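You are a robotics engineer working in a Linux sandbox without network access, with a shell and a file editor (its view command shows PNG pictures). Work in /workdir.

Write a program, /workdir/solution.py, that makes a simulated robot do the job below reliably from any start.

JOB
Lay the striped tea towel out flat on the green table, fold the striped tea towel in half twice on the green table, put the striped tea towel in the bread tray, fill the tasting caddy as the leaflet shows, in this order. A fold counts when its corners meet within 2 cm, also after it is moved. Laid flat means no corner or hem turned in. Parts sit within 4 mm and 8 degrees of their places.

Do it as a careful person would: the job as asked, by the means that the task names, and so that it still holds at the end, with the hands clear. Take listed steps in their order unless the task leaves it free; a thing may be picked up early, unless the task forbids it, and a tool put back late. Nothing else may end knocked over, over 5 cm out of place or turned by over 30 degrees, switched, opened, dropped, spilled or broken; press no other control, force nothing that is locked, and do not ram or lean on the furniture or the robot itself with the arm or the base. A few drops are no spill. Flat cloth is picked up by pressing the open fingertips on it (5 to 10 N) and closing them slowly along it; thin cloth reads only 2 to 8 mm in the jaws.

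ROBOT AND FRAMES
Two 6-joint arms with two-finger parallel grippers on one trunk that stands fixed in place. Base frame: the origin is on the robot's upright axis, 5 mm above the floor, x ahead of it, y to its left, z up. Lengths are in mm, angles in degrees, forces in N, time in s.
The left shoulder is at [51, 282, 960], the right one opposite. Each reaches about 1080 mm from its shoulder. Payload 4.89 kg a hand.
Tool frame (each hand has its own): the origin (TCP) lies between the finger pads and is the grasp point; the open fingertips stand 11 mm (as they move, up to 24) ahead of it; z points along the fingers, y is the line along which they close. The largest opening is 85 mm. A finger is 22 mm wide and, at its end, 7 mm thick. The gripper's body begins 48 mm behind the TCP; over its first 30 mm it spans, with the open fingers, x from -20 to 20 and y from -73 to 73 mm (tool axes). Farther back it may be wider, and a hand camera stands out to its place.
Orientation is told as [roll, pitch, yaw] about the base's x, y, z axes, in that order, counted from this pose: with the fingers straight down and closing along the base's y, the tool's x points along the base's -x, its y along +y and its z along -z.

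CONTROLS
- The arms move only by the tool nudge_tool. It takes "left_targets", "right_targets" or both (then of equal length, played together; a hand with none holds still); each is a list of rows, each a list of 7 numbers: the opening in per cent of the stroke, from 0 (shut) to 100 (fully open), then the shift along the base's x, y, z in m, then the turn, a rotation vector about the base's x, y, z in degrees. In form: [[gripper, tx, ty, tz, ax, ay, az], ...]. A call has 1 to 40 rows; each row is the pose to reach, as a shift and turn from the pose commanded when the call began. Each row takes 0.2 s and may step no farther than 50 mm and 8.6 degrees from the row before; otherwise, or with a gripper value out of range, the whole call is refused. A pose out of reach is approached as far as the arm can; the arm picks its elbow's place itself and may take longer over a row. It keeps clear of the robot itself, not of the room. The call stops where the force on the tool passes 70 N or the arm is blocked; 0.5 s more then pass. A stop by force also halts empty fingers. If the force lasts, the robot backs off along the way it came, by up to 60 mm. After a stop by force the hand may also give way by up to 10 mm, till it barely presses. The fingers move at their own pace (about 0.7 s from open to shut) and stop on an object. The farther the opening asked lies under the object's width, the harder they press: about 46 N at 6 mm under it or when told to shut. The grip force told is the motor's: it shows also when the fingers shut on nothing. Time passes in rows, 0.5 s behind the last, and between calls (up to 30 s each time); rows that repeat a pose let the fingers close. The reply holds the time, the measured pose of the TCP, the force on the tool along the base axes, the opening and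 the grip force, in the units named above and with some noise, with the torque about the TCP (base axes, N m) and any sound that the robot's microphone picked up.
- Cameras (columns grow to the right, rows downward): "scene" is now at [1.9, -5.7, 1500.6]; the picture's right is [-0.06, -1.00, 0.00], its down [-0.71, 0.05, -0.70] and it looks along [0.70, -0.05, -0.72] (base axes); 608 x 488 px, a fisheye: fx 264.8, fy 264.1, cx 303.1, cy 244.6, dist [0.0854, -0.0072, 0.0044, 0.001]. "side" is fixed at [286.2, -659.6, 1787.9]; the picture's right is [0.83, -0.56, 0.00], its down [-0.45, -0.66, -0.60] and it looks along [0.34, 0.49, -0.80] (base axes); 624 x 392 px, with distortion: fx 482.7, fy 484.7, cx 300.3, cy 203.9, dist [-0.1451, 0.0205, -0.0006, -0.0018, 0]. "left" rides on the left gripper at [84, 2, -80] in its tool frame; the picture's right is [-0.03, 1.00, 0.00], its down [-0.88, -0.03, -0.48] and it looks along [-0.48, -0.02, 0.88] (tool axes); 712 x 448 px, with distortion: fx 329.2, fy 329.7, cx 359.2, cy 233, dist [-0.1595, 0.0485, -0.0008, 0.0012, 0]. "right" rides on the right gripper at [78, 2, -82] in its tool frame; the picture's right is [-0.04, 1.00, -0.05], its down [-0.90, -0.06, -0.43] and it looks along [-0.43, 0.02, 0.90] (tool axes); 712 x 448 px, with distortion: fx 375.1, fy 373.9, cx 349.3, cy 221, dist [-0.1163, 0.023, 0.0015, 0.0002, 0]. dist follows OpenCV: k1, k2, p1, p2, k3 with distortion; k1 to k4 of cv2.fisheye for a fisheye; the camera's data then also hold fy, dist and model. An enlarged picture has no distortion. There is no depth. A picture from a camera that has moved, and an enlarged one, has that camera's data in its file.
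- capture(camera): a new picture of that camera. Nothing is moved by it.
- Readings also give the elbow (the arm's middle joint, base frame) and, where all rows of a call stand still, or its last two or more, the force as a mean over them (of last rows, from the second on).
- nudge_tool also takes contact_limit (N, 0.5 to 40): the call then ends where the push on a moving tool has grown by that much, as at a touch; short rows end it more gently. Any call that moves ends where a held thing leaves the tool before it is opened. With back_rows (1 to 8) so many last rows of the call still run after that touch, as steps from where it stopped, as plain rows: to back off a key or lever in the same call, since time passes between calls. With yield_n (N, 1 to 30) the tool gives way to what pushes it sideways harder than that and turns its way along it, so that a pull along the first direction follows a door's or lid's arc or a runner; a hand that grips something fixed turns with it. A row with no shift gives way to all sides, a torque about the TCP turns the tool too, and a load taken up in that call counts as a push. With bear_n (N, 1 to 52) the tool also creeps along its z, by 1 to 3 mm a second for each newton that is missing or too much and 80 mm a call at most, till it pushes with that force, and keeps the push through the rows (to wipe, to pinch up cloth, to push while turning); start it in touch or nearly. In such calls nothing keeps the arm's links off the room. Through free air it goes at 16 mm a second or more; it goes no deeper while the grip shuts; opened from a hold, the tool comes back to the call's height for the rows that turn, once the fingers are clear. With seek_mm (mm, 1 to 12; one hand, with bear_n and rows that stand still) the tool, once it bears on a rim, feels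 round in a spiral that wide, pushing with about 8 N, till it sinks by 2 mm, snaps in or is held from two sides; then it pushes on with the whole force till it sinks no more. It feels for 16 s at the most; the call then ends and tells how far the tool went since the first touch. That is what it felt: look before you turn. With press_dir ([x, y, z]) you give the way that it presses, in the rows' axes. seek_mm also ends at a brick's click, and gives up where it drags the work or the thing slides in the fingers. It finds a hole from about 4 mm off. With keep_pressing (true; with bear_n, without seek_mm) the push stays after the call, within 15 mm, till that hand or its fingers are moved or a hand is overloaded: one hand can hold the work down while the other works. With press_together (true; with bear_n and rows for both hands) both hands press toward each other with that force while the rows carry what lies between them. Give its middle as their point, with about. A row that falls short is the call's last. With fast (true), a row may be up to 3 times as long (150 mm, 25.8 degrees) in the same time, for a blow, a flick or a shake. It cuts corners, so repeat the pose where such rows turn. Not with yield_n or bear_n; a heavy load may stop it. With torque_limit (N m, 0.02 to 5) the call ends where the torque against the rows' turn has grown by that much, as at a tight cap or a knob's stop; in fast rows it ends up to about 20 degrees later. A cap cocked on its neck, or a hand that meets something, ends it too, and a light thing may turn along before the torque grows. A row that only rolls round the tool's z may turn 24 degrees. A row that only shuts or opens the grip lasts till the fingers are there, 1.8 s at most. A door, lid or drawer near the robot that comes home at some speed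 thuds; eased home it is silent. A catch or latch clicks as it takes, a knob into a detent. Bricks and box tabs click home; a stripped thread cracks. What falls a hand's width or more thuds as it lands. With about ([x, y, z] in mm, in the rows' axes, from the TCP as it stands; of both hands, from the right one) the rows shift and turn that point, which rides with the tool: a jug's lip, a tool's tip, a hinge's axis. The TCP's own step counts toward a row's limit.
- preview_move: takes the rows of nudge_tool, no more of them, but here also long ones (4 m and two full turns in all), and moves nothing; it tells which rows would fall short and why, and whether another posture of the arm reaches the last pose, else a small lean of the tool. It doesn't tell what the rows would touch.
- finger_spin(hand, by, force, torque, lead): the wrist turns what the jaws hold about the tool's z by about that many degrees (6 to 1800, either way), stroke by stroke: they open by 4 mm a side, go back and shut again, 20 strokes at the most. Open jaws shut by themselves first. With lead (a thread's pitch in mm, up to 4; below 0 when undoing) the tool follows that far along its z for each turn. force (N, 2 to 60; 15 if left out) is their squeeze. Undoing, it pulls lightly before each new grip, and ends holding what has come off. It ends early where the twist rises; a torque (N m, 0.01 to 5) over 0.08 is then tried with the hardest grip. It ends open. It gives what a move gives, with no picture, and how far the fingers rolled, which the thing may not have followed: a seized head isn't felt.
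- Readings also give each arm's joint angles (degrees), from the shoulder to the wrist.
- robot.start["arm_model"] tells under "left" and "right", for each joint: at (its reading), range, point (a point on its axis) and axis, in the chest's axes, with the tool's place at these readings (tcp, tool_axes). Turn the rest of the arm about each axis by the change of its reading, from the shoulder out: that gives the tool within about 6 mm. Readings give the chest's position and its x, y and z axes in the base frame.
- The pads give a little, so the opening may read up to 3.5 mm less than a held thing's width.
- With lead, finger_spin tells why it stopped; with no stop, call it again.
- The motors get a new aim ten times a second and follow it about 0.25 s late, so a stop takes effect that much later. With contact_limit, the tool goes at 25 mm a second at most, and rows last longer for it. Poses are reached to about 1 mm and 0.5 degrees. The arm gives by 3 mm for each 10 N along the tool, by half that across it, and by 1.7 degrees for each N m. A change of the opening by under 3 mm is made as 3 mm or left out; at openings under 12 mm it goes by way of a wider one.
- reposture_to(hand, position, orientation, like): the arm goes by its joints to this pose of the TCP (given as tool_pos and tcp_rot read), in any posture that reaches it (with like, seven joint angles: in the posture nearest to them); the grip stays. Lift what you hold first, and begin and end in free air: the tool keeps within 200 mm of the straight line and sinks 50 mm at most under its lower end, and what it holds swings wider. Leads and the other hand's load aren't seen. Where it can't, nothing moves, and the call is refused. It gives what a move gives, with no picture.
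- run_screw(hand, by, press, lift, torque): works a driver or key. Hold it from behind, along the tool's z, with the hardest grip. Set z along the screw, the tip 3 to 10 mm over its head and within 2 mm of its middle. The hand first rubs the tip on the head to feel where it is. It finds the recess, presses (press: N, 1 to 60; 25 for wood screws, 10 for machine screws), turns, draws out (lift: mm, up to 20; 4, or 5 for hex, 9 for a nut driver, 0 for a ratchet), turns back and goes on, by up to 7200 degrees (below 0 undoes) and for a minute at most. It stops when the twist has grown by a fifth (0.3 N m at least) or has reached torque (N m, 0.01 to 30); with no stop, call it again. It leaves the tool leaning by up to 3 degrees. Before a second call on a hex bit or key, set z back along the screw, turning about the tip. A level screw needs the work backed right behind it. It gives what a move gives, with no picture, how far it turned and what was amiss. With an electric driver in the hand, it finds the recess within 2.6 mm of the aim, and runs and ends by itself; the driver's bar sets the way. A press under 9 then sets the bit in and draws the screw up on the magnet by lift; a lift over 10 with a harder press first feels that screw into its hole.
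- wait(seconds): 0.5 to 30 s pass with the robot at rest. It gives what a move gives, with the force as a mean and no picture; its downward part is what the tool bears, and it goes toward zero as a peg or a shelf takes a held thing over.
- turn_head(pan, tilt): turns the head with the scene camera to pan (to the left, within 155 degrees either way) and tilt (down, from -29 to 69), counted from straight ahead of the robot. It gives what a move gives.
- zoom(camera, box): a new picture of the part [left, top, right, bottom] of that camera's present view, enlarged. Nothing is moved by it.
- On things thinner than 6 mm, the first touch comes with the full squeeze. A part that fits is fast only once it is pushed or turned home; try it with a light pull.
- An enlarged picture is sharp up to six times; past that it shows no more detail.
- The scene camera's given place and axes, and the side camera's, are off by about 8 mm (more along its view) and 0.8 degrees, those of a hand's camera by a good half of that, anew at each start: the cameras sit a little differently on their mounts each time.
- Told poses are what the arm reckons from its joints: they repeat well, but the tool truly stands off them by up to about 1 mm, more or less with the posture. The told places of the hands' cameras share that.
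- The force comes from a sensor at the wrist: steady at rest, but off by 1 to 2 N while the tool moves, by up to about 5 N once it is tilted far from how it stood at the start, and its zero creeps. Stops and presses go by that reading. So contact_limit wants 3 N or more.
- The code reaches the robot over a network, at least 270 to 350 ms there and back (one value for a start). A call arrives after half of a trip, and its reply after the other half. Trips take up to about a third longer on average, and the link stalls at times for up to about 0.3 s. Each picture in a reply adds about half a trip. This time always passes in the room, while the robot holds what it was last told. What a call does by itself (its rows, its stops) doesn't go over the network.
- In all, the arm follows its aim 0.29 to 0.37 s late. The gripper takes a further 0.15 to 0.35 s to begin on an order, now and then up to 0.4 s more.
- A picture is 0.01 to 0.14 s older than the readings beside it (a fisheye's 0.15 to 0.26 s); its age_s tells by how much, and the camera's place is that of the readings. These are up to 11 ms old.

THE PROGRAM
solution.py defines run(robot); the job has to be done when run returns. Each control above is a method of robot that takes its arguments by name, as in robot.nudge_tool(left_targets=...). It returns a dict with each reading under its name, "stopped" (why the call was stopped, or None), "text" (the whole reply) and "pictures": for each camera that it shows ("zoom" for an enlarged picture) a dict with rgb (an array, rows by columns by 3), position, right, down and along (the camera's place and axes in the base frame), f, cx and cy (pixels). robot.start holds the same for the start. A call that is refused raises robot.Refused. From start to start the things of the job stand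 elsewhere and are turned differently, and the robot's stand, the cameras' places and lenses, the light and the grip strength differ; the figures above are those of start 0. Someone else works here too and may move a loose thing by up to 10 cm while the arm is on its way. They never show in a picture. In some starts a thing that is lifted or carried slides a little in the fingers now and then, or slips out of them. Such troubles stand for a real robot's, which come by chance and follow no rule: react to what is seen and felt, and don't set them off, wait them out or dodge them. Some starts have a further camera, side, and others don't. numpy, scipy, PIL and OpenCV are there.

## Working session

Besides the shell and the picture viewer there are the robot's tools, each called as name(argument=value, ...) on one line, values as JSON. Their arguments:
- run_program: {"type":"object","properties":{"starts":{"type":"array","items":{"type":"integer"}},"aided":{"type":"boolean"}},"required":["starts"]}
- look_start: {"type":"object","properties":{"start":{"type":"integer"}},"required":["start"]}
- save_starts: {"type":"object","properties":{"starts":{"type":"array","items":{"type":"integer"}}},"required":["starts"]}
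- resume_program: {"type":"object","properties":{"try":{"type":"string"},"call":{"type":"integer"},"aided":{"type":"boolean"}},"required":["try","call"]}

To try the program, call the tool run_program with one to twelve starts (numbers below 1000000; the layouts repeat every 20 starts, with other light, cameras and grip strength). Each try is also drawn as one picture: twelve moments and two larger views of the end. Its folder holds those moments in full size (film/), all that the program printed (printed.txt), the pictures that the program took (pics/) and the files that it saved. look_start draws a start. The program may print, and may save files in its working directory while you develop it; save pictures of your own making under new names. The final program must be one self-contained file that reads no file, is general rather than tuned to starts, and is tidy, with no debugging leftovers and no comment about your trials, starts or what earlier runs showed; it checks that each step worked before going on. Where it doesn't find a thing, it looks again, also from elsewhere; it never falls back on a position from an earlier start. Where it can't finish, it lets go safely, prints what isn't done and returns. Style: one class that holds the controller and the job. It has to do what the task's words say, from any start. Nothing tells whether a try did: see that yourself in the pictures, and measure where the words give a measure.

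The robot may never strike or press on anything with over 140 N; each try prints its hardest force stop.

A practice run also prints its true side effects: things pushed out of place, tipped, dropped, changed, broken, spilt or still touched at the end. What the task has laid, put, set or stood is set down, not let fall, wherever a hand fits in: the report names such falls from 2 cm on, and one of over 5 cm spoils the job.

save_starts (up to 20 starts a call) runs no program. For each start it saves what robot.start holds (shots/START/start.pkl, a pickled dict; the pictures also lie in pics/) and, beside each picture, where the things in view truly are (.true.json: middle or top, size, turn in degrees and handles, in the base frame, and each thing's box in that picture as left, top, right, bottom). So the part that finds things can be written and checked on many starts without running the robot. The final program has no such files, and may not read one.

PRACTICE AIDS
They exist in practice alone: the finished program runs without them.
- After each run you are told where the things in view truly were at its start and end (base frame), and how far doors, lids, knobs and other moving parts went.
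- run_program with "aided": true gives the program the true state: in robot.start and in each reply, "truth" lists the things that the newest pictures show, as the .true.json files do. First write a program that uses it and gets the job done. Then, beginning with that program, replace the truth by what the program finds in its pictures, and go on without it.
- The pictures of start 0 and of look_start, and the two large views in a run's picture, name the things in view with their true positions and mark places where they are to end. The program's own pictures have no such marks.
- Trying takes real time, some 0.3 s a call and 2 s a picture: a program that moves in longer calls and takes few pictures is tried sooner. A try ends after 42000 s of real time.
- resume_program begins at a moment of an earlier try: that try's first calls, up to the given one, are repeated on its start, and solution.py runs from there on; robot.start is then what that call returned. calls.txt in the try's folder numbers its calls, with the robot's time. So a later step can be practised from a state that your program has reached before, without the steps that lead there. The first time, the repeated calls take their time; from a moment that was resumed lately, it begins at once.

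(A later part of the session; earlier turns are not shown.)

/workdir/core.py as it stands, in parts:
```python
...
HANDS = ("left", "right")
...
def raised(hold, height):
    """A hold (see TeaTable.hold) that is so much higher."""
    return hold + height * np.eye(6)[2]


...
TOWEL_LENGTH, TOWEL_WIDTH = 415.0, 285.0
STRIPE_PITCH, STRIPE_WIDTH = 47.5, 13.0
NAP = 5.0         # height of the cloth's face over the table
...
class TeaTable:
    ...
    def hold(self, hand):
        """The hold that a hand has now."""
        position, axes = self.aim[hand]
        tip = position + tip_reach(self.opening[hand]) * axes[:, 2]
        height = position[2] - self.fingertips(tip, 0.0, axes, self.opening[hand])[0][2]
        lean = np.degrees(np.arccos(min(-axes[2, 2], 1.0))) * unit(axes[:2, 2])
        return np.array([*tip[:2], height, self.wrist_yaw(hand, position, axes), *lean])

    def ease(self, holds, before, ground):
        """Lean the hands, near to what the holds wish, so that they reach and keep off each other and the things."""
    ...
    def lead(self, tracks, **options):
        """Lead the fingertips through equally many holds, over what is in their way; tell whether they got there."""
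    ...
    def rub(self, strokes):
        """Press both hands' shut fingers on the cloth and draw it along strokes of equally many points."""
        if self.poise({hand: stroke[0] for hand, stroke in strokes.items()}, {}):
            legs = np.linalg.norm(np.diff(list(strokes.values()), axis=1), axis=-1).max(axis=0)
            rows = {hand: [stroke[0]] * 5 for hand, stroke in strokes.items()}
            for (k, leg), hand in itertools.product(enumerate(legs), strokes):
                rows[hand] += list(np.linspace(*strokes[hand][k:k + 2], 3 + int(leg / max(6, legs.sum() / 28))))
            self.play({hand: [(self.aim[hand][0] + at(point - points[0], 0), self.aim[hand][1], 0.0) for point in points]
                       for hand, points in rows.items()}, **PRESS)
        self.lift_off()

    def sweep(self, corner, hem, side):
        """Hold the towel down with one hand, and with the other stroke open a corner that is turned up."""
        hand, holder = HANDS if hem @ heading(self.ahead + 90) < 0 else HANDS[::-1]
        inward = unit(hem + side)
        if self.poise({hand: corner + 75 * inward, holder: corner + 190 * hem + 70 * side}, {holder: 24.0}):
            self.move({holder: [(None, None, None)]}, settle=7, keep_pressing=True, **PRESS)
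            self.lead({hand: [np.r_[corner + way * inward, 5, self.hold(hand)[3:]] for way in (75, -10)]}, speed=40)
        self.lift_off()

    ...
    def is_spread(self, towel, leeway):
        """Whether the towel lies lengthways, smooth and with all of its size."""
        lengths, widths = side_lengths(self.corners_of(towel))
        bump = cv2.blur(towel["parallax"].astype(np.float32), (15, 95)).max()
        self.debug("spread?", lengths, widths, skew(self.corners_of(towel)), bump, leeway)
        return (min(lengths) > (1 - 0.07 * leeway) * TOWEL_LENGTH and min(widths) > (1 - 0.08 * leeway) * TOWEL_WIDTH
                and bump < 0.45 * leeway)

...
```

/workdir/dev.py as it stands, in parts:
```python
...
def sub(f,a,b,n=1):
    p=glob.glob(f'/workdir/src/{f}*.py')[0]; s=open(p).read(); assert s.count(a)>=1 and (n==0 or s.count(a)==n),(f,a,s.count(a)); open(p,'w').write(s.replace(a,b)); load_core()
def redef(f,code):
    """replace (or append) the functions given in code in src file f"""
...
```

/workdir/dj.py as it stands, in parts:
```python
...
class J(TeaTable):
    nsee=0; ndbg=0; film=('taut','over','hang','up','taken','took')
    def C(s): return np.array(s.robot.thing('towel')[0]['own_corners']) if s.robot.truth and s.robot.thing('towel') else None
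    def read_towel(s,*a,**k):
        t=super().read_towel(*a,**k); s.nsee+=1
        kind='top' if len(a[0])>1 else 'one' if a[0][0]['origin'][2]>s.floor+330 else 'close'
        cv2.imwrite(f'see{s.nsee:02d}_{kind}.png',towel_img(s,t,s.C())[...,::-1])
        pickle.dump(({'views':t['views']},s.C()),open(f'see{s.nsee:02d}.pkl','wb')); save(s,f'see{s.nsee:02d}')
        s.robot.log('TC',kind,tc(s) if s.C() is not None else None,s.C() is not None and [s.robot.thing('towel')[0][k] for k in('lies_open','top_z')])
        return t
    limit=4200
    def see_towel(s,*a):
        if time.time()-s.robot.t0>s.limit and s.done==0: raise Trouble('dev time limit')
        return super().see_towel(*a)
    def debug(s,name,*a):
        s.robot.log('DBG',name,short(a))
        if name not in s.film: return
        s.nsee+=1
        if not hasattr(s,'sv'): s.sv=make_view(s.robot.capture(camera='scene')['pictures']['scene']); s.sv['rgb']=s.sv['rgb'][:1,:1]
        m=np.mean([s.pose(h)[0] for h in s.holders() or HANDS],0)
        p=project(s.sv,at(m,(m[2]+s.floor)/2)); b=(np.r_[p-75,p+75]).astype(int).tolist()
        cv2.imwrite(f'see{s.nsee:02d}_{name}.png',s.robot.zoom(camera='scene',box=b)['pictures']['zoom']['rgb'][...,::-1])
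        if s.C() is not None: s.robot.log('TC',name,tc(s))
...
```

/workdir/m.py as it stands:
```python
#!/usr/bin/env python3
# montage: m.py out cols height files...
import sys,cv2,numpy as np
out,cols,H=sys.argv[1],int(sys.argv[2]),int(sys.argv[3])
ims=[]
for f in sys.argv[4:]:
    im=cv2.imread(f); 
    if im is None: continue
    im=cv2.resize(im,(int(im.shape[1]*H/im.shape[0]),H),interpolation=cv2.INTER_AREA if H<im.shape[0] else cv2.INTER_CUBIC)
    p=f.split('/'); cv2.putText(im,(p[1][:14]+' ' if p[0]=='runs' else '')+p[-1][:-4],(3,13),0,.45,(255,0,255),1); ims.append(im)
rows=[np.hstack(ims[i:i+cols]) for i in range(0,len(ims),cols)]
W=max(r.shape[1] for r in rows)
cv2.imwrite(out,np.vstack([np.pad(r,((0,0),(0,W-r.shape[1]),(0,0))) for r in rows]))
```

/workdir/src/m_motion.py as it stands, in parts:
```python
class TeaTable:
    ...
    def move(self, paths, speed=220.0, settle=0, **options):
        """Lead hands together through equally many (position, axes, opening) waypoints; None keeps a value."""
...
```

```bash
cd /workdir; cat > e.py <<'E'
from dev import *
redef('q_','''
    def poise(self, strokes, openings):
        """Bring the fingertips just over the starts of strokes, leant so as to reach their ends; tell if they got there."""
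        starts, ends = ({hand: np.array([*strokes[hand][k], height, self.hold(hand)[3], 0, 0]) for hand in HANDS}
                        for k, height in ((0, 13), (-1, 50)))
        self.move({hand: [(None, None, openings.get(hand, 0.0))] for hand in HANDS})
        for hand, end in self.ease(ends, ends, np.zeros(self.top.shape)).items():
            starts[hand][4:] = end[4:]
        return self.lead({hand: [raised(hold, 50), hold] for hand, hold in starts.items()}, speed=180)
''')
sub('q_','self.poise({hand: stroke[0] for hand, stroke in strokes.items()}, {})','self.poise(strokes, {})')
sub('q_','{hand: corner + 75 * inward, holder: corner + 190 * hem + 70 * side}','{hand: [corner + 75 * inward], holder: [corner + 190 * hem + 70 * side]}')
sub('r_','''and bump < 0.45 * leeway)''','''and abs(sum(lengths) / sum(widths) - TOWEL_SHAPE) < 0.075 * leeway and bump < 0.45 * leeway)''')
sub('d_','STRIPE_PITCH, STRIPE_WIDTH =','TOWEL_SHAPE = 1.405  # length by width of its outline, at any size\nSTRIPE_PITCH, STRIPE_WIDTH =')
E
python3 e.py; python3 t18.py | sed 's/\[array[^]]*\]), array[^]]*\])\],\? \?//g'; cp -r src src_051
```

```text
050_start45 -69 15 212 [('haul', None, [(236, [2.0, 50.0, 78.0, 13.0])])]
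050_start46 -10 15 211 []
050_start48 0 14 210 [('fetch', False, []), ('haul', None, [(224, [2.0, 60.0, 80.0, 20.0]), (225, [-1.0, 60.0, 80.0, 20.0])])]
050_start49 -28 15 211 []
050_start50 -19 17 212 []
050_start51 -6 18 212 [('fetch', False, []), ('haul', None, [(224, [1.0, 63.0, 81.0, 21.0]), (225, [-2.0, 63.0, 81.0, 21.0])])]
```

```bash
cd /workdir; python3 -c "
from dev import *
sub('q_','starts[hand][4:] = end[4:]','starts[hand][4:] = 1.15 * end[4:]')"; sed -i 's/limit=4200/limit=3000/' dj.py; python3 -c "import solution"; rm -rf runs/00* runs/01* runs/02*; rm -rf src_051; cp -r src src_051
```

```text
(no output)
```

run_program(starts=[45,46,49,52,53,54], aided=true)

```text
start 45: the program ran to its end; ended at 931 s after 360 calls; force stops 0; side effects: none; picture: runs/051_start45/film.png
truly, at the start (base frame, mm): striped tea towel middle [730.0, -36.0, 765.0], its own corners [[772.0, -72.0, 808.0], [836.0, -70.0, 744.0], [629.0, -57.0, 744.0], [678.0, -13.0, 765.0]], 19% lying open; green table top [875.0, -6.0, 743.0], turned -94.0 degrees; bread tray top [828.0, 199.0, 748.0], turned -120.0 degrees; strawberry jam jar middle [933.0, -146.0, 763.0], turned -164.0 degrees; spoon pot middle [625.0, -157.0, 765.0], turned 139.0 degrees; marmalade jar middle [657.0, -365.0, 763.0], turned 164.0 degrees; spoon pot middle [907.0, -307.0, 765.0], turned 138.0 degrees; blueberry jam jar middle [680.0, -272.0, 763.0], turned -160.0 degrees; spoon pot middle [917.0, -388.0, 765.0], turned 153.0 degrees; tasting caddy middle [799.0, -334.0, 753.0], turned -77.0 degrees; plain mini bagel middle [625.0, -481.0, 755.0], turned -144.0 degrees; cocoa mini bagel middle [704.0, -509.0, 755.0], turned -69.0 degrees; dowel middle [798.0,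 -560.0, 818.0], turned -140.0 degrees; dowel middle [828.0, -596.0, 818.0], turned -140.0 degrees; green tea mini bagel middle [616.0, -599.0, 755.0], turned 86.0 degrees; plain mini bagel middle [698.0, -607.0, 755.0], turned 162.0 degrees
truly, at the end (base frame, mm): striped tea towel middle [834.0, 236.0, 759.0], its own corners [[950.0, 255.0, 775.0], [943.0, 259.0, 778.0], [943.0, 258.0, 785.0], [940.0, 237.0, 764.0]], 25% lying open; green table top [875.0, -6.0, 743.0], turned -94.0 degrees; bread tray top [792.0, 259.0, 748.0], turned -120.0 degrees; strawberry jam jar middle [764.0, -290.0, 774.0], turned -170.0 degrees; spoon pot middle [838.0, -379.0, 776.0], turned 97.0 degrees; marmalade jar middle [776.0, -341.0, 774.0], turned -155.0 degrees; spoon pot middle [826.0, -329.0, 776.0], turned 84.0 degrees; blueberry jam jar middle [787.0, -392.0, 774.0], turned 179.0 degrees; spoon pot middle [814.0, -278.0, 776.0], turned 161.0 degrees; green tea mini bagel middle [616.0, -599.0, 755.0], turned 86.0 degrees; plain mini bagel middle [625.0, -481.0, 755.0], turned -144.0 degrees; collar middle [605.0, -696.0, 751.0], turned 125.0 degrees; cocoa mini bagel middle [704.0, -509.0, 755.0], turned -69.0 degrees; plain mini bagel middle [698.0, -607.0, 755.0], turned 162.0 degrees; dowel middle [798.0, -560.0, 818.0], turned -140.0 degrees; dowel middle [828.0, -596.0, 818.0], turned -140.0 degrees

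start 46: the program ran to its end; ended at 916 s after 343 calls; force stops 0; side effects: none; picture: runs/051_start46/film.png
truly, at the start (base frame, mm): striped tea towel middle [750.0, 72.0, 756.0], its own corners [[868.0, 100.0, 738.0], [740.0, 210.0, 738.0], [691.0, 166.0, 738.0], [790.0, -46.0, 769.0]], 25% lying open; green table top [877.0, 37.0, 737.0], turned -91.0 degrees; bread tray top [743.0, 317.0, 742.0], turned -92.0 degrees; strawberry jam jar middle [649.0, -196.0, 757.0], turned 129.0 degrees; spoon pot middle [911.0, -146.0, 759.0], turned 160.0 degrees; marmalade jar middle [917.0, -308.0, 757.0], turned -177.0 degrees; spoon pot middle [692.0, -153.0, 759.0], turned 175.0 degrees; blueberry jam jar middle [934.0, -251.0, 757.0], turned -136.0 degrees; spoon pot middle [651.0, -343.0, 759.0], turned 157.0 degrees; plain mini bagel middle [662.0, -450.0, 749.0], turned -148.0 degrees; tasting caddy middle [814.0, -287.0, 747.0], turned -89.0 degrees; bread tray middle [743.0, 317.0, 752.0], turned -92.0 degrees; cocoa mini bagel middle [769.0, -478.0, 749.0], turned -100.0 degrees; green tea mini bagel middle [639.0, -570.0, 749.0], turned 22.0 degrees
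truly, at the end (base frame, mm): striped tea towel middle [736.0, 318.0, 745.0], its own corners [[837.0, 385.0, 743.0], [834.0, 388.0, 746.0], [833.0, 382.0, 754.0], [842.0, 370.0, 743.0]], 26% lying open; green table top [877.0, 37.0, 737.0], turned -91.0 degrees; bread tray top [743.0, 317.0, 742.0], turned -92.0 degrees; strawberry jam jar middle [790.0, -235.0, 768.0], turned 122.0 degrees; spoon pot middle [843.0, -235.0, 771.0], turned 155.0 degrees; marmalade jar middle [791.0, -287.0, 768.0], turned -4.0 degrees; spoon pot middle [843.0, -339.0, 771.0], turned 108.0 degrees; blueberry jam jar middle [792.0, -339.0, 768.0], turned -90.0 degrees; spoon pot middle [843.0, -288.0, 771.0], turned 119.0 degrees; green tea mini bagel middle [639.0, -570.0, 749.0], turned 22.0 degrees; plain mini bagel middle [662.0, -450.0, 749.0], turned -148.0 degrees; collar middle [689.0, -682.0, 745.0], turned -172.0 degrees; plain mini bagel middle [755.0, -560.0, 749.0], turned -163.0 degrees; cocoa mini bagel middle [769.0, -478.0, 749.0], turned -100.0 degrees

start 49: the program ran to its end; ended at 1057 s after 360 calls; force stops 0; side effects: none; picture: runs/051_start49/film.png
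truly, at the start (base frame, mm): striped tea towel middle [781.0, -25.0, 768.0], its own corners [[867.0, -9.0, 746.0], [777.0, 74.0, 745.0], [735.0, -33.0, 745.0], [807.0, -13.0, 806.0]], 19% lying open; green table top [876.0, 36.0, 744.0], turned -90.0 degrees; bread tray top [833.0, 290.0, 749.0], turned -103.0 degrees; strawberry jam jar middle [658.0, -263.0, 766.0], turned -161.0 degrees; spoon pot middle [978.0, -167.0, 769.0], turned -168.0 degrees; marmalade jar middle [693.0, -345.0, 766.0], turned 147.0 degrees; spoon pot middle [980.0, -223.0, 769.0], turned -173.0 degrees; blueberry jam jar middle [749.0, -153.0, 766.0], turned 174.0 degrees; spoon pot middle [926.0, -363.0, 769.0], turned 169.0 degrees; plain mini bagel middle [651.0, -436.0, 756.0], turned -110.0 degrees; bread tray middle [833.0, 290.0, 758.0], turned -103.0 degrees; green tea mini bagel middle [647.0, -563.0, 756.0], turned 82.0 degrees; cocoa mini bagel middle [767.0, -474.0, 756.0], turned -51.0 degrees; tasting caddy middle [832.0, -286.0, 756.0], turned -141.0 degrees; plain mini bagel middle [790.0, -558.0, 756.0], turned -140.0 degrees; dowel middle [904.0, -490.0, 822.0], turned -167.0 degrees
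truly, at the end (base frame, mm): striped tea towel middle [802.0, 3.0, 746.0], its own corners [[1010.0, -142.0, 745.0], [1006.0, 149.0, 745.0], [596.0, 147.0, 751.0], [597.0, -145.0, 745.0]], 98% lying open; green table top [876.0, 36.0, 744.0], turned -90.0 degrees; bread tray top [834.0, 305.0, 749.0], turned -103.0 degrees; strawberry jam jar middle [658.0, -263.0, 766.0], turned -161.0 degrees; spoon pot middle [610.0, -308.0, 769.0], turned 128.0 degrees; marmalade jar middle [693.0, -345.0, 766.0], turned 147.0 degrees; spoon pot middle [712.0, -246.0, 769.0], turned -170.0 degrees; blueberry jam jar middle [630.0, -370.0, 766.0], turned 157.0 degrees; spoon pot middle [926.0, -363.0, 769.0], turned 169.0 degrees; green tea mini bagel middle [647.0, -563.0, 756.0], turned 82.0 degrees; plain mini bagel middle [651.0, -436.0, 756.0], turned -110.0 degrees; collar middle [658.0, -662.0, 752.0], turned 178.0 degrees; cocoa mini bagel middle [767.0, -474.0, 756.0], turned -51.0 degrees; plain mini bagel middle [790.0, -558.0, 756.0], turned -140.0 degrees; folded yellow t-shirt middle [817.0, 613.0, 793.0]; collar middle [685.0, -763.0, 752.0], turned -163.0 degrees
Stopped, since dev time limit. Not done: lay the towel flat; fold it twice; put it in the bread tray; fill the tasting caddy.

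start 52: the program ran to its end; ended at 994 s after 321 calls; force stops 0; side effects: none; picture: runs/051_start52/film.png
truly, at the start (base frame, mm): striped tea towel middle [774.0, 44.0, 761.0], its own corners [[884.0, 17.0, 740.0], [787.0, 8.0, 740.0], [627.0, 6.0, 740.0], [735.0, 89.0, 767.0]], 21% lying open; green table top [867.0, 81.0, 739.0], turned -88.0 degrees; bread tray top [785.0, 396.0, 745.0], turned -97.0 degrees; strawberry jam jar middle [948.0, -168.0, 762.0], turned 168.0 degrees; spoon pot middle [805.0, -65.0, 765.0], turned 164.0 degrees; marmalade jar middle [682.0, -178.0, 762.0], turned 175.0 degrees; spoon pot middle [657.0, -316.0, 765.0], turned -175.0 degrees; blueberry jam jar middle [720.0, -94.0, 762.0], turned -162.0 degrees; spoon pot middle [952.0, -334.0, 765.0], turned 161.0 degrees; bread tray middle [785.0, 396.0, 755.0], turned -97.0 degrees; plain mini bagel middle [675.0, -408.0, 751.0], turned -89.0 degrees; tasting caddy middle [813.0, -253.0, 751.0], turned -92.0 degrees
truly, at the end (base frame, mm): striped tea towel middle [726.0, 50.0, 749.0], its own corners [[767.0, 197.0, 743.0], [880.0, 76.0, 750.0], [789.0, 92.0, 748.0], [578.0, -30.0, 741.0]], 38% lying open; green table top [867.0, 81.0, 739.0], turned -88.0 degrees; bread tray top [785.0, 396.0, 745.0], turned -97.0 degrees; strawberry jam jar middle [948.0, -168.0, 762.0], turned 168.0 degrees; spoon pot middle [633.0, -252.0, 765.0], turned 115.0 degrees; marmalade jar middle [682.0, -178.0, 762.0], turned 175.0 degrees; spoon pot middle [657.0, -316.0, 765.0], turned -175.0 degrees; blueberry jam jar middle [609.0, -190.0, 762.0], turned 174.0 degrees; spoon pot middle [952.0, -334.0, 765.0], turned 161.0 degrees; green tea mini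 bagel middle [666.0, -534.0, 751.0], turned 48.0 degrees; plain mini bagel middle [675.0, -408.0, 751.0], turned -89.0 degrees; collar middle [649.0, -728.0, 747.0], turned -138.0 degrees; collar middle [716.0, -648.0, 747.0], turned 165.0 degrees; folded yellow t-shirt middle [784.0, 655.0, 788.0]; cocoa mini bagel middle [765.0, -437.0, 751.0], turned -75.0 degrees; plain mini bagel middle [789.0, -538.0, 751.0], turned -171.0 degrees
Stopped, since dev time limit. Not done: lay the towel flat; fold it twice; put it in the bread tray; fill the tasting caddy.

start 53: the program ran to its end; ended at 837 s after 317 calls; force stops 0; side effects: none; picture: runs/051_start53/film.png
truly, at the start (base frame, mm): striped tea towel middle [786.0, 7.0, 769.0], its own corners [[880.0, -36.0, 749.0], [855.0, 19.0, 763.0], [639.0, -32.0, 749.0], [732.0, 42.0, 785.0]], 19% lying open; green table top [880.0, 28.0, 748.0], turned -91.0 degrees; bread tray top [806.0, 307.0, 753.0], turned -109.0 degrees; strawberry jam jar middle [671.0, -154.0, 769.0], turned 174.0 degrees; spoon pot middle [862.0, -173.0, 772.0], turned 146.0 degrees; marmalade jar middle [698.0, -251.0, 769.0], turned -173.0 degrees; spoon pot middle [938.0, -208.0, 772.0], turned -143.0 degrees; blueberry jam jar middle [638.0, -339.0, 769.0], turned 167.0 degrees; spoon pot middle [941.0, -350.0, 772.0], turned 153.0 degrees; dowel middle [848.0, -501.0, 824.0], turned -172.0 degrees; plain mini bagel middle [632.0, -477.0, 760.0], turned -136.0 degrees; dowel middle [855.0, -549.0, 824.0], turned -172.0 degrees; cocoa mini bagel middle [722.0, -546.0, 760.0], turned -43.0 degrees; green tea mini bagel middle [644.0, -569.0, 760.0], turned 26.0 degrees; dowel middle [862.0, -595.0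, 824.0], turned -172.0 degrees; bread tray middle [806.0, 307.0, 764.0], turned -109.0 degrees
truly, at the end (base frame, mm): striped tea towel middle [792.0, 310.0, 757.0], its own corners [[708.0, 398.0, 760.0], [721.0, 401.0, 754.0], [721.0, 407.0, 755.0], [728.0, 411.0, 758.0]], 27% lying open; green table top [880.0, 28.0, 748.0], turned -91.0 degrees; bread tray top [806.0, 307.0, 753.0], turned -109.0 degrees; strawberry jam jar middle [786.0, -264.0, 781.0], turned 162.0 degrees; spoon pot middle [861.0, -362.0, 783.0], turned 113.0 degrees; marmalade jar middle [796.0, -320.0, 781.0], turned -130.0 degrees; spoon pot middle [840.0, -254.0, 783.0], turned -145.0 degrees; blueberry jam jar middle [806.0, -373.0, 781.0], turned 132.0 degrees; spoon pot middle [850.0, -308.0, 783.0], turned 116.0 degrees; plain mini bagel middle [632.0, -477.0, 760.0], turned -136.0 degrees; green tea mini bagel middle [644.0, -569.0, 760.0], turned 26.0 degrees; cocoa mini bagel middle [722.0, -546.0, 760.0], turned -43.0 degrees; collar middle [631.0, -725.0, 756.0], turned 140.0 degrees; plain mini bagel middle [727.0, -627.0, 760.0], turned -180.0 degrees; dowel middle [848.0, -501.0, 824.0], turned -172.0 degrees; dowel middle [855.0, -549.0, 824.0], turned -172.0 degrees

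start 54: the program ran to its end; ended at 1195 s after 423 calls; force stops 0; side effects: none; picture: runs/051_start54/film.png
truly, at the start (base frame, mm): striped tea towel middle [766.0, 110.0, 756.0], its own corners [[878.0, 96.0, 737.0], [835.0, 136.0, 737.0], [641.0, 77.0, 737.0], [768.0, 145.0, 756.0]], 19% lying open; green table top [855.0, 155.0, 736.0], turned -83.0 degrees; bread tray top [812.0, 384.0, 741.0], turned -127.0 degrees; strawberry jam jar middle [954.0, -149.0, 757.0], turned -133.0 degrees; spoon pot middle [944.0, -220.0, 759.0], turned -154.0 degrees; marmalade jar middle [845.0, -36.0, 757.0], turned 179.0 degrees; spoon pot middle [649.0, -59.0, 759.0], turned -172.0 degrees; blueberry jam jar middle [682.0, -187.0, 757.0], turned -164.0 degrees; spoon pot middle [743.0, -180.0, 759.0], turned -176.0 degrees; plain mini bagel middle [673.0, -355.0, 747.0], turned -84.0 degrees; cocoa mini bagel middle [815.0, -379.0, 747.0], turned -8.0 degrees; tasting caddy middle [845.0, -177.0, 747.0], turned -89.0 degrees; green tea mini bagel middle [710.0, -495.0, 747.0], turned 22.0 degrees; plain mini bagel middle [854.0, -464.0, 747.0], turned -132.0 degrees; dowel middle [977.0, -439.0, 818.0], turned 138.0 degrees; dowel middle [1012.0, -400.0, 818.0], turned 138.0 degrees
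truly, at the end (base frame, mm): striped tea towel middle [787.0, 71.0, 739.0], its own corners [[682.0, 208.0, 743.0], [705.0, -83.0, 737.0], [705.0, -88.0, 742.0], [671.0, 204.0, 741.0]], 51% lying open; green table top [855.0, 155.0, 736.0], turned -83.0 degrees; bread tray top [817.0, 408.0, 741.0], turned -130.0 degrees; strawberry jam jar middle [954.0, -149.0, 757.0], turned -133.0 degrees; spoon pot middle [944.0, -220.0, 759.0], turned -154.0 degrees; marmalade jar middle [662.0, -247.0, 757.0], turned -176.0 degrees; spoon pot middle [743.0, -267.0, 759.0], turned 169.0 degrees; blueberry jam jar middle [682.0, -187.0, 757.0], turned -164.0 degrees; spoon pot middle [743.0, -180.0, 759.0], turned -176.0 degrees; green tea mini bagel middle [710.0, -495.0, 747.0], turned 22.0 degrees; plain mini bagel middle [673.0, -355.0, 747.0], turned -84.0 degrees; folded yellow t-shirt middle [723.0, 720.0, 785.0]; collar middle [747.0, -587.0, 744.0], turned -162.0 degrees; folded yellow t-shirt middle [729.0, 720.0, 765.0]; collar middle [728.0, -690.0, 744.0], turned 171.0 degrees; folded yellow t-shirt middle [722.0, 725.0, 746.0]
Stopped, since dev time limit. Not done: lay the towel flat; fold it twice; put it in the bread tray; fill the tasting caddy.
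```

```bash
cd /workdir; python3 story.py 051 touch hang over caddy fill | sed "s/={'low'://g" | cut -c1-3000
```

```text
051_start45 real=2050 shift_tray see_things [01] see_things [03] take_tip=left trail [05] hem?:176/1.0/0.0/0.94/3 take_tip=right taut:391/2.8/2.4 [07] hem?:199/1.0/0.0/0.96/0 #140 stopped in row 9 (left hand): the held thing left the tool;  take_overhang=F take_tip [08] hem?:57/1.0/0.0/1.0/0 take_tip=left taut:332/2.0/2.4 [10] hem?:213/0.99/0.0/0.98/1 take_tip=right taut:198/2.0/1.5 [12] hem?:287/0.99/0.0/1.0/6 fetch_corner=F unfurl [13] spread?:333/335/292/283/-2.82/0.42/1.6 hem?:286/1.0/0.0/1.0/6 hem?:286/1.0/0.0/1.0/6 corner:0.87/92/0.0 corner:2.14/98/0.0 hem?:286/1.0/0.0/1.0/6 rub lay_out [16] rub [17] spread?:413/418/290/291/1.56/0.28/1.6 rub [18] square corner:0.86/90/1.15 corner:5.71/111/0.0 corner:7.3/114/0.0 corner:0.61/92/2.0 corner:0.86/90/1.15 corner:5.71/111/0.0 corner:7.3/114/0.0 corner:0.61/92/2.0 spread?:412/415/293/296/-0.25/0.3/1.0 pinched:2.0/2.0 up: halve [20] folded:0.2/-1.6/3.3/0.4/412/415/293/296 pinched:3.6/4.3 up: halve [22] folded:1.3/4.4/8.8/-6.2/295/298/207/205 #248 stopped in row 3 (left hand): the held thing left the tool;  [23] taken: tray:0.64/0.01 put_in_tray fill_caddy 

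051_start46 real=2153 [01] see_things [03] hem?:186/0.96/0.0/0.89/4 hem?:186/0.96/0.0/0.89/4 take_tip=right trail [05] hem?:207/0.99/0.1/0.95/4 take_tip=left taut:276/1.9/2.4 [07] take_tip=right taut:272/1.9/4.3 [09] hem?:306/0.99/0.0/0.98/1 take_tip=right taut:370/1.9/2.4 [11] hem?:145/0.95/0.0/0.93/0 take_tip=left taut:243/2.4/2.4 [13] hem?:283/0.93/0.0/1.0/6 fetch_corner=F unfurl [14] spread?:414/284/282/308/8.23/0.58/1.6 hem?:255/0.93/0.0/1.0/6 hem?:255/0.93/0.0/1.0/6 corner:3.81/100/2.0 corner:0.66/101/0.0 hem?:255/0.93/0.0/1.0/6 rub lay_out [17] rub [18] spread?:409/408/294/286/0.03/0.34/1.6 rub [19] rub [20] square corner:7.06/106/0.0 corner:6.24/106/2.0 corner:2.94/98/2.0 corner:4.03/70/3.0 corner:7.06/106/0.0 corner:6.24/106/2.0 corner:2.94/98/2.0 corner:4.03/70/3.0 spread?:406/408/297/288/-0.42/0.31/1.0 pinched:1.9/2.9 up: halve [22] folded:1.7/0.7/4.1/4.2/406/408/297/288 pinched:3.6/3.1 up: halve [24] folded:7.1/3.9/8.2/-1.5/297/297/205/204 #229 stopped in row 3 (left hand): the held thing left the tool;  [25] taken: tray:0.63/0.01 put_in_tray fill_caddy 

051_start49 real=3015 shift_tray see_things [01] see_things [03] hem?:185/0.9/0.14/0.77/2 hem?:185/0.9/0.14/0.77/2 take_tip=right trail [05] hem?:114/1.0/0.0/0.83/2 take_tip=left taut:369/1.7/4.0 [07] hem?:218/0.98/0.0/0.9/2 take_tip=right taut:220/1.7/2.1 [09] hem?:40/0.93/0.0/1.0/1 take_tip=left taut:337/1.7/2.1 [11] hem?:113/0.82/0.0/0.95/2 take_tip=right taut:365/1.7/0.8 [13] hem?:339/0.98/0.0/0.84/2 take_overhang=F take_tip [14] hem?:232/0.98/0.0/0.98/0 take_tip=left taut:293/1.7/0.8 [16] hem?:288/1.0/0.0/0.98/6 fetch_corner=F unfurl [17] hem?:122/1.0/0.0/1.0/3 hem?:122/1.0/0.0/1.0/3 take_tip=left trail [19] hem?:182/0.9/0.09/0.74/3 take_tip=right taut:274/2.1/2.7 [21] hem?:116/0.83/0.0/1.0/3 take_tip=right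 taut:265/2.1/1.7 [23] hem?:340/1.0/0.1/0.99/1 take_tip=left taut:261/1.7/1.7 [25] hem?:297/1.0/0.0/1.0/6 fetch_corner=F unfurl [26] spread?:381/386/285/298/-1.71/0.29/1.6 rub [27] square corner:3.14/110/4.15 corner:0.16/91/0.0 corner:0.11/95/0.0 corner:5.43/91/0.0 corner:3.14/110/4.15 corner:0.16/91/0.0 corner:0.11/95/0.0 corner:5.43/91/0.0 spread?:379/376/284/296/0.65/0.32/1.0 hem?:296/1.0/0.0/0.99/6 rub lay_out [30] rub [31] spread?:417/414/296/292/0.62/0.31/1.6 rub [32] square corner:2.88/100/6.15 corner:0.36/92/0.0 corner:12/128/0.0 corner:3.49/100/5.0 sweep [33] corner:7.15/99/7.15 corner:2.33/95/0.0 corner:17/102/0.0 corner:4.53/105/5.0 spread?:404/404/301/285/-0.34/0.41/1.0 hem?:298/1.0/0.0/0.98/6 rub lay_out [36] rub 

051_start52 real=3091 [01] see_things [03] take_overhang=F take_tip unfurl [04] take_tip=right trail [06] hem?:135/0.97/0.0/0.83/4 take_tip=left taut:346/2.7/4.8 [08] hem?:787/0.99/0.0/0.34/2 take_tip [09] hem?:240/0.99/0.0/1.0/1 take_tip [10] hem?:703/0.99/0.0/0.39/3 take_tip fetch_corner=F unfurl [11] hem?:68/0.91/0.3/1.0/3 hem?:68/0.91/0.3/1.0/3 take_tip=right trail [13] hem?:220/0.96/0.02/0.86/7 take_tip=left taut:353/2.3/2.7 [15] hem?:286/0.97/0.0/1.0/0 take_tip=right taut:285/2.3/2.3 [17] hem?:158/0.42/0.0/1.0/7 take_tip [18] hem?:158/0.42/0.0/1.0/7 take_tip [19] hem?:158/0.42/0.0/1.0/7 take_tip fetch_corner=F unfurl [20] take_tip=left trail [22] take_tip=right taut:338/2.3/3.1 [24] hem?:195/0.98/0.0/0.98/0 take_tip=right taut:260/2.3/1.7 [26] hem?:275/0.98/0.0/1.0/10 take_tip=left taut:397/1.7/1.7 [28] hem?:195/1.0/0.23/0.87/2 take_tip=right taut:250/1.7/1.7 [30] hem?:297/1.0/0.0/1.0/12 take_tip=left taut:397/3.1/1.7 [32] hem?:221/1.0/0.1/0.9/3 take_tip=left taut:344/1.7/1.7 unfurl 

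051_start53 real=1584 [01] see_things [03] take_tip=right trail [05] take_tip=left taut:397/1.7/2.3 [07] hem?:169/0.92/0.0/1.0/1 take_tip=right taut:274/1.7/1.7 [09] hem?:288/0.99/0.0/1.0/6 fetch_corner=F unfurl [10] spread?:353/378/281/296/-1.12/0.5/1.6 hem?:279/0.99/0.0/1.0/6 hem?:279/0.99/0.0/1.0/6 corner:2.15/100/0.0 corner:3.02/77/13 hem?:279/0.99/0.0/1.0/6 rub lay_out [13] rub [14] spread?:414/420/290/289/-0.96/0.34/1.6 rub [15] rub [16] square corner:0.77/86/10 corner:1.24/100/11 corner:4.29/108/3.0 corner:0.48/100/8.0 corner:0.77/86/10 corner:1.24/100/11 corner:4.29/108/3.0 corner:0.48/100/8.0 spread?:413/419/286/291/0.51/0.37/1.0 pinched:2.1/2.1 up: halve [18] folded:0.7/-1.3/7.2/0.3/413/419/286/291 pinched:2.7/3.6 up: halve [20] folded:6.0/7.5/8.1/-9.3/289/296/209/207 #205 stopped in row 3 (left hand): the held thing left the tool;  [21] taken: tray:0.58/0.01 put_in_tray fill_caddy 

051_start54 real=3038 shift_tray see_things [01] see_things [03] take_tip=left trail [05] hem?:192/0.98/0.03/0.93/4 take_tip=right taut:323/2.9/2.9 [07] hem?:350/0.98/0.0/0.94/1 take_tip=left taut:250/1.6/2.9 [09] hem?:245/1.0/0.0/1.0/6 fetch_corner=F unfurl [10] hem?:237/1.0/0.0/1.0/6 [11] spread?:416/370/286/289/2.79/0.43/1.6 rub [12] square corner:4.11/88/7.0 corner:5.62/91/0.0 corner:4.53/92/9.0 corner:4.58/92/3.0 corner:4.11/88/7.0 corner:5.62/91/0.0 corner:4.53/92/9.0 corner:4.58/92/3.0 spread?:359/362/256/265/-0.34/0.27/1.0 hem?:242/1.0/0.0/0.99/6 rub lay_out [15] rub [16] spread?:385/376/290/294/0.73/0.31/1.6 rub [17] rub [18] square corner:1.66/91/4.0 corner:0.61/101/3.0 corner:15/106/9.45 corner:12/121/0.0 sweep [19] corner:2.65/93/4.0 corner:0.57/101/3.0 corner:4.52/86/7.0 corner:4.21/104/8.0 spread?:411/409/292/294/-0.15/0.23/1.0 pinched:2.9/6.0 up: halve [21] folded:2.5/2.1/8.8/2.9/411/409/292/294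 pinched:2.9/4.0 up: halve [23] folded:24/1.4/10/-6.5/296/302/207/207 [24] hem?:206/1.0/0.0/0.93/0 hem?:206/1.0/0.0/0.93/0 take_tip=right trail [26] fetch_corner=F unfurl [27] take_tip=left trail [29] hem?:107/0.94/0.0/1.0/2 take_tip=right taut:388/2.9/3.2 [31] hem?:148/0.92/0.0/0.95/1 take_tip=left taut:224/1.6/3.2 [33] hem?:231/0.92/0.0/0.96/6 fetch_corner=F unfurl [34] hem?:230/0.92/0.0/0.96/6 [35] spread?:367/281/265/242/3.05/0.5/1.6 hem?:262/0.92/0.0/0.96/6 hem?:262/0.92/0.0/0.96/6 corner:14/113/4.0 corner:2.1/95/0.0 sweep [36] hem?:263/0.92/0.0/0.97/6 rub lay_out [39] rub [40] spread?:412/413/292/286/1.7/0.28/1.6 rub [41] square corner:0.64/95/5.0 corner:2.74/94/7.0 corner:6.14/108/3.15 corner:5.38/86/13 corner:0.64/95/5.0 corner:2.74/94/7.0 corner:6.14/108/3.15 corner:5.38/86/13 spread?:410/414/294/298/-0.52/0.24/1.0 pinched:2.3/2.9 up: halve [43] folded:-24/-22/-32/-30/410/414/294/298 [44] hem?:263/1.0/0.0/0.99/6 [45] hem?:296/1.0/0.0/1.0/6 hem?:296/1.0/0.0/1.0/6 corner:0.97/97/7.15 corner:1.58/98/4.0 hem?:296/1.0/0.0/1.0/6 rub lay_out [48] hem?:267/1.0/0.0/1.0/6 #403 stopped in row 3 (left hand): the held thing left the tool;  [49] hem?:300/1.0/0.0/1.0/6 hem?:300/1.0/0.0/1.0/6 corner:1.11/94/0.0 corner:2.38/98/0.0 hem?:300/1.0/0.0/1.0/6 rub lay_out 
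```

```bash
cd /workdir; cat > folds.py <<'E'
import sys,glob,numpy as np,itertools
for d in sorted(sum((glob.glob('runs/'+a+'*') for a in sys.argv[1:]),[])):
    out=[];tc=None;pin=''
    for l in open(d+'/log.txt'):
        if ' TRUE ' in l: C=np.array(eval(l.split('TRUE')[1].split('open')[0])); o=l.split('open')[1].split()[0]
        if l.startswith('TC top'): tc=l[7:].strip()
        if l.startswith('DBG pinched'): pin=l[12:].strip(); before=o
        if l.startswith(('DBG folded','DBG tray','END')):
            D=lambda a,b:round(np.linalg.norm(C[a]-C[b]))
            out.append(f"{l.split()[1]} {before+' '+pin if 'fold' in l else ''} open {o} 03:{D(0,3)} 12:{D(1,2)} 01:{D(0,1)} 23:{D(2,3)} 02:{D(0,2)} 13:{D(1,3)} {l[11:].split(']')[0] if 'fold' in l else ''}")
    print(d[5:]); print('  '+'\n  '.join(out))
E
python3 folds.py 051; d=runs/051_start54; python3 m.py v/a.png 6 290 $(ls $d/see1[0-2]*.png $d/see1[5-9]*.png $d/see2[0-4]*.png $d/see4[1-5]*.png; d=runs/051_start52; ls $d/see08*.png $d/see17*.png $d/see2[56]*.png $d/see29*.png $d/see30*.png); grep "^TC" $d/log.txt | sed -n '10,12p;15,24p;41,45p'
```

```text
051_start45
  folded 0.98 [[2.0, 2.0]] open 0.5 03:4 12:3 01:292 23:291 02:295 13:288 [[0.2, -1.6, 3.3, 0.4
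  folded 0.5 [[3.6, 4.3]] open 0.25 03:18 12:8 01:8 23:18 02:5 13:22 [[1.3, 4.4, 8.8, -6.2
  tray  open 0.25 03:23 12:7 01:9 23:30 02:13 13:26 
  done  open 0.25 03:23 12:7 01:9 23:30 02:13 13:26 
051_start46
  folded 0.98 [[1.9, 2.9]] open 0.5 03:7 12:4 01:289 23:289 02:291 13:287 [[1.7, 0.7, 4.1, 4.2
  folded 0.5 [[3.6, 3.1]] open 0.26 03:17 12:24 01:8 23:13 02:18 13:23 [[7.1, 3.9, 8.2, -1.5
  tray  open 0.26 03:16 12:10 01:5 23:19 02:12 13:20 
  done  open 0.26 03:16 12:10 01:5 23:19 02:12 13:20 
051_start49
  done  open 0.77 03:330 12:337 01:290 23:290 02:444 13:440 
051_start52
  done  open 0.09 03:372 12:389 01:272 23:266 02:466 13:465 
051_start53
  folded 0.99 [[2.1, 2.1]] open 0.5 03:2 12:5 01:294 23:293 02:292 13:295 [[0.7, -1.3, 7.2, 0.3
  folded 0.5 [[2.7, 3.6]] open 0.26 03:24 12:4 01:15 23:8 02:16 13:11 [[6.0, 7.5, 8.1, -9.3
  tray  open 0.27 03:24 12:6 01:15 23:9 02:17 13:13 
  done  open 0.27 03:24 12:6 01:15 23:9 02:17 13:13 
051_start54
  folded 0.97 [[2.9, 6.0]] open 0.5 03:4 12:11 01:290 23:295 02:298 13:287 [[2.5, 2.1, 8.8, 2.9
  folded 0.5 [[2.9, 4.0]] open 0.27 03:15 12:36 01:13 23:34 02:47 13:5 [[23.6, 1.4, 10.1, -6.5
  folded 0.99 [[2.3, 2.9]] open 0.49 03:4 12:4 01:290 23:294 02:291 13:293 [[-24.2, -21.7, -32.4, -30.4
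  done  open 0.06 03:10 12:16 01:289 23:293 02:294 13:287 
TC top [[441, 69, 1], [415, -218, 2], [58, -243, 10], [29, 34, 3]] [0.93, 767.0]
TC top [[444, 92, 1], [427, -194, 4], [66, -216, 10], [32, 61, 3]] [0.91, 761.0]
TC top [[422, 71, 1], [428, -218, 1], [29, -227, 10], [10, 54, 4]] [0.96, 752.0]
TC top [[-7, 60, -75], [-22, -226, -46], [292, -193, 27], [262, 75, 12]] [0.78, 763.0]
TC top [[36, 62, 1], [58, -223, 1], [403, -194, 27], [374, 73, 12]] [0.89, 763.0]
TC top [[19, 59, 1], [30, -228, 1], [380, -216, 30], [354, 54, 11]] [0.89, 766.0]
TC top [[15, 65, 1], [21, -224, 1], [377, -216, 32], [354, 54, 10]] [0.9, 768.0]
TC top [[15, 65, 1], [21, -224, 1], [424, -224, 9], [427, 67, 9]] [0.97, 748.0]
TC up [[218, 71, 56], [217, -219, 56], [239, -226, 66], [247, 62, 63]]
TC top [[42, 70, 4], [45, -221, 8], [48, -228, 1], [42, 67, 1]] [0.5, 745.0]
TC up [[26, -64, 81], [37, -101, 79], [55, -79, 45], [47, -64, 71]]
TC top [[65, 40, 1], [59, 31, 8], [28, 12, 9], [59, 26, 6]] [0.27, 754.0]
TC top [[65, 40, 1], [59, 31, 8], [28, 12, 9], [59, 26, 6]] [0.27, 754.0]
TC top [[415, 68, 5], [429, -218, 3], [15, -226, 2], [10, 66, 1]] [0.99, 751.0]
TC up [[226, 64, 62], [228, -220, 56], [217, -224, 57], [227, 67, 58]]
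TC top [[45, 66, 1], [42, -223, 1], [44, -225, 4], [43, 70, 2]] [0.49, 746.0]
TC top [[45, 66, 1], [42, -223, 1], [44, -225, 4], [43, 70, 2]] [0.49, 746.0]
TC top [[47, 91, 1], [44, -198, 1], [45, -199, 4], [44, 95, 2]] [0.5, 746.0]
```

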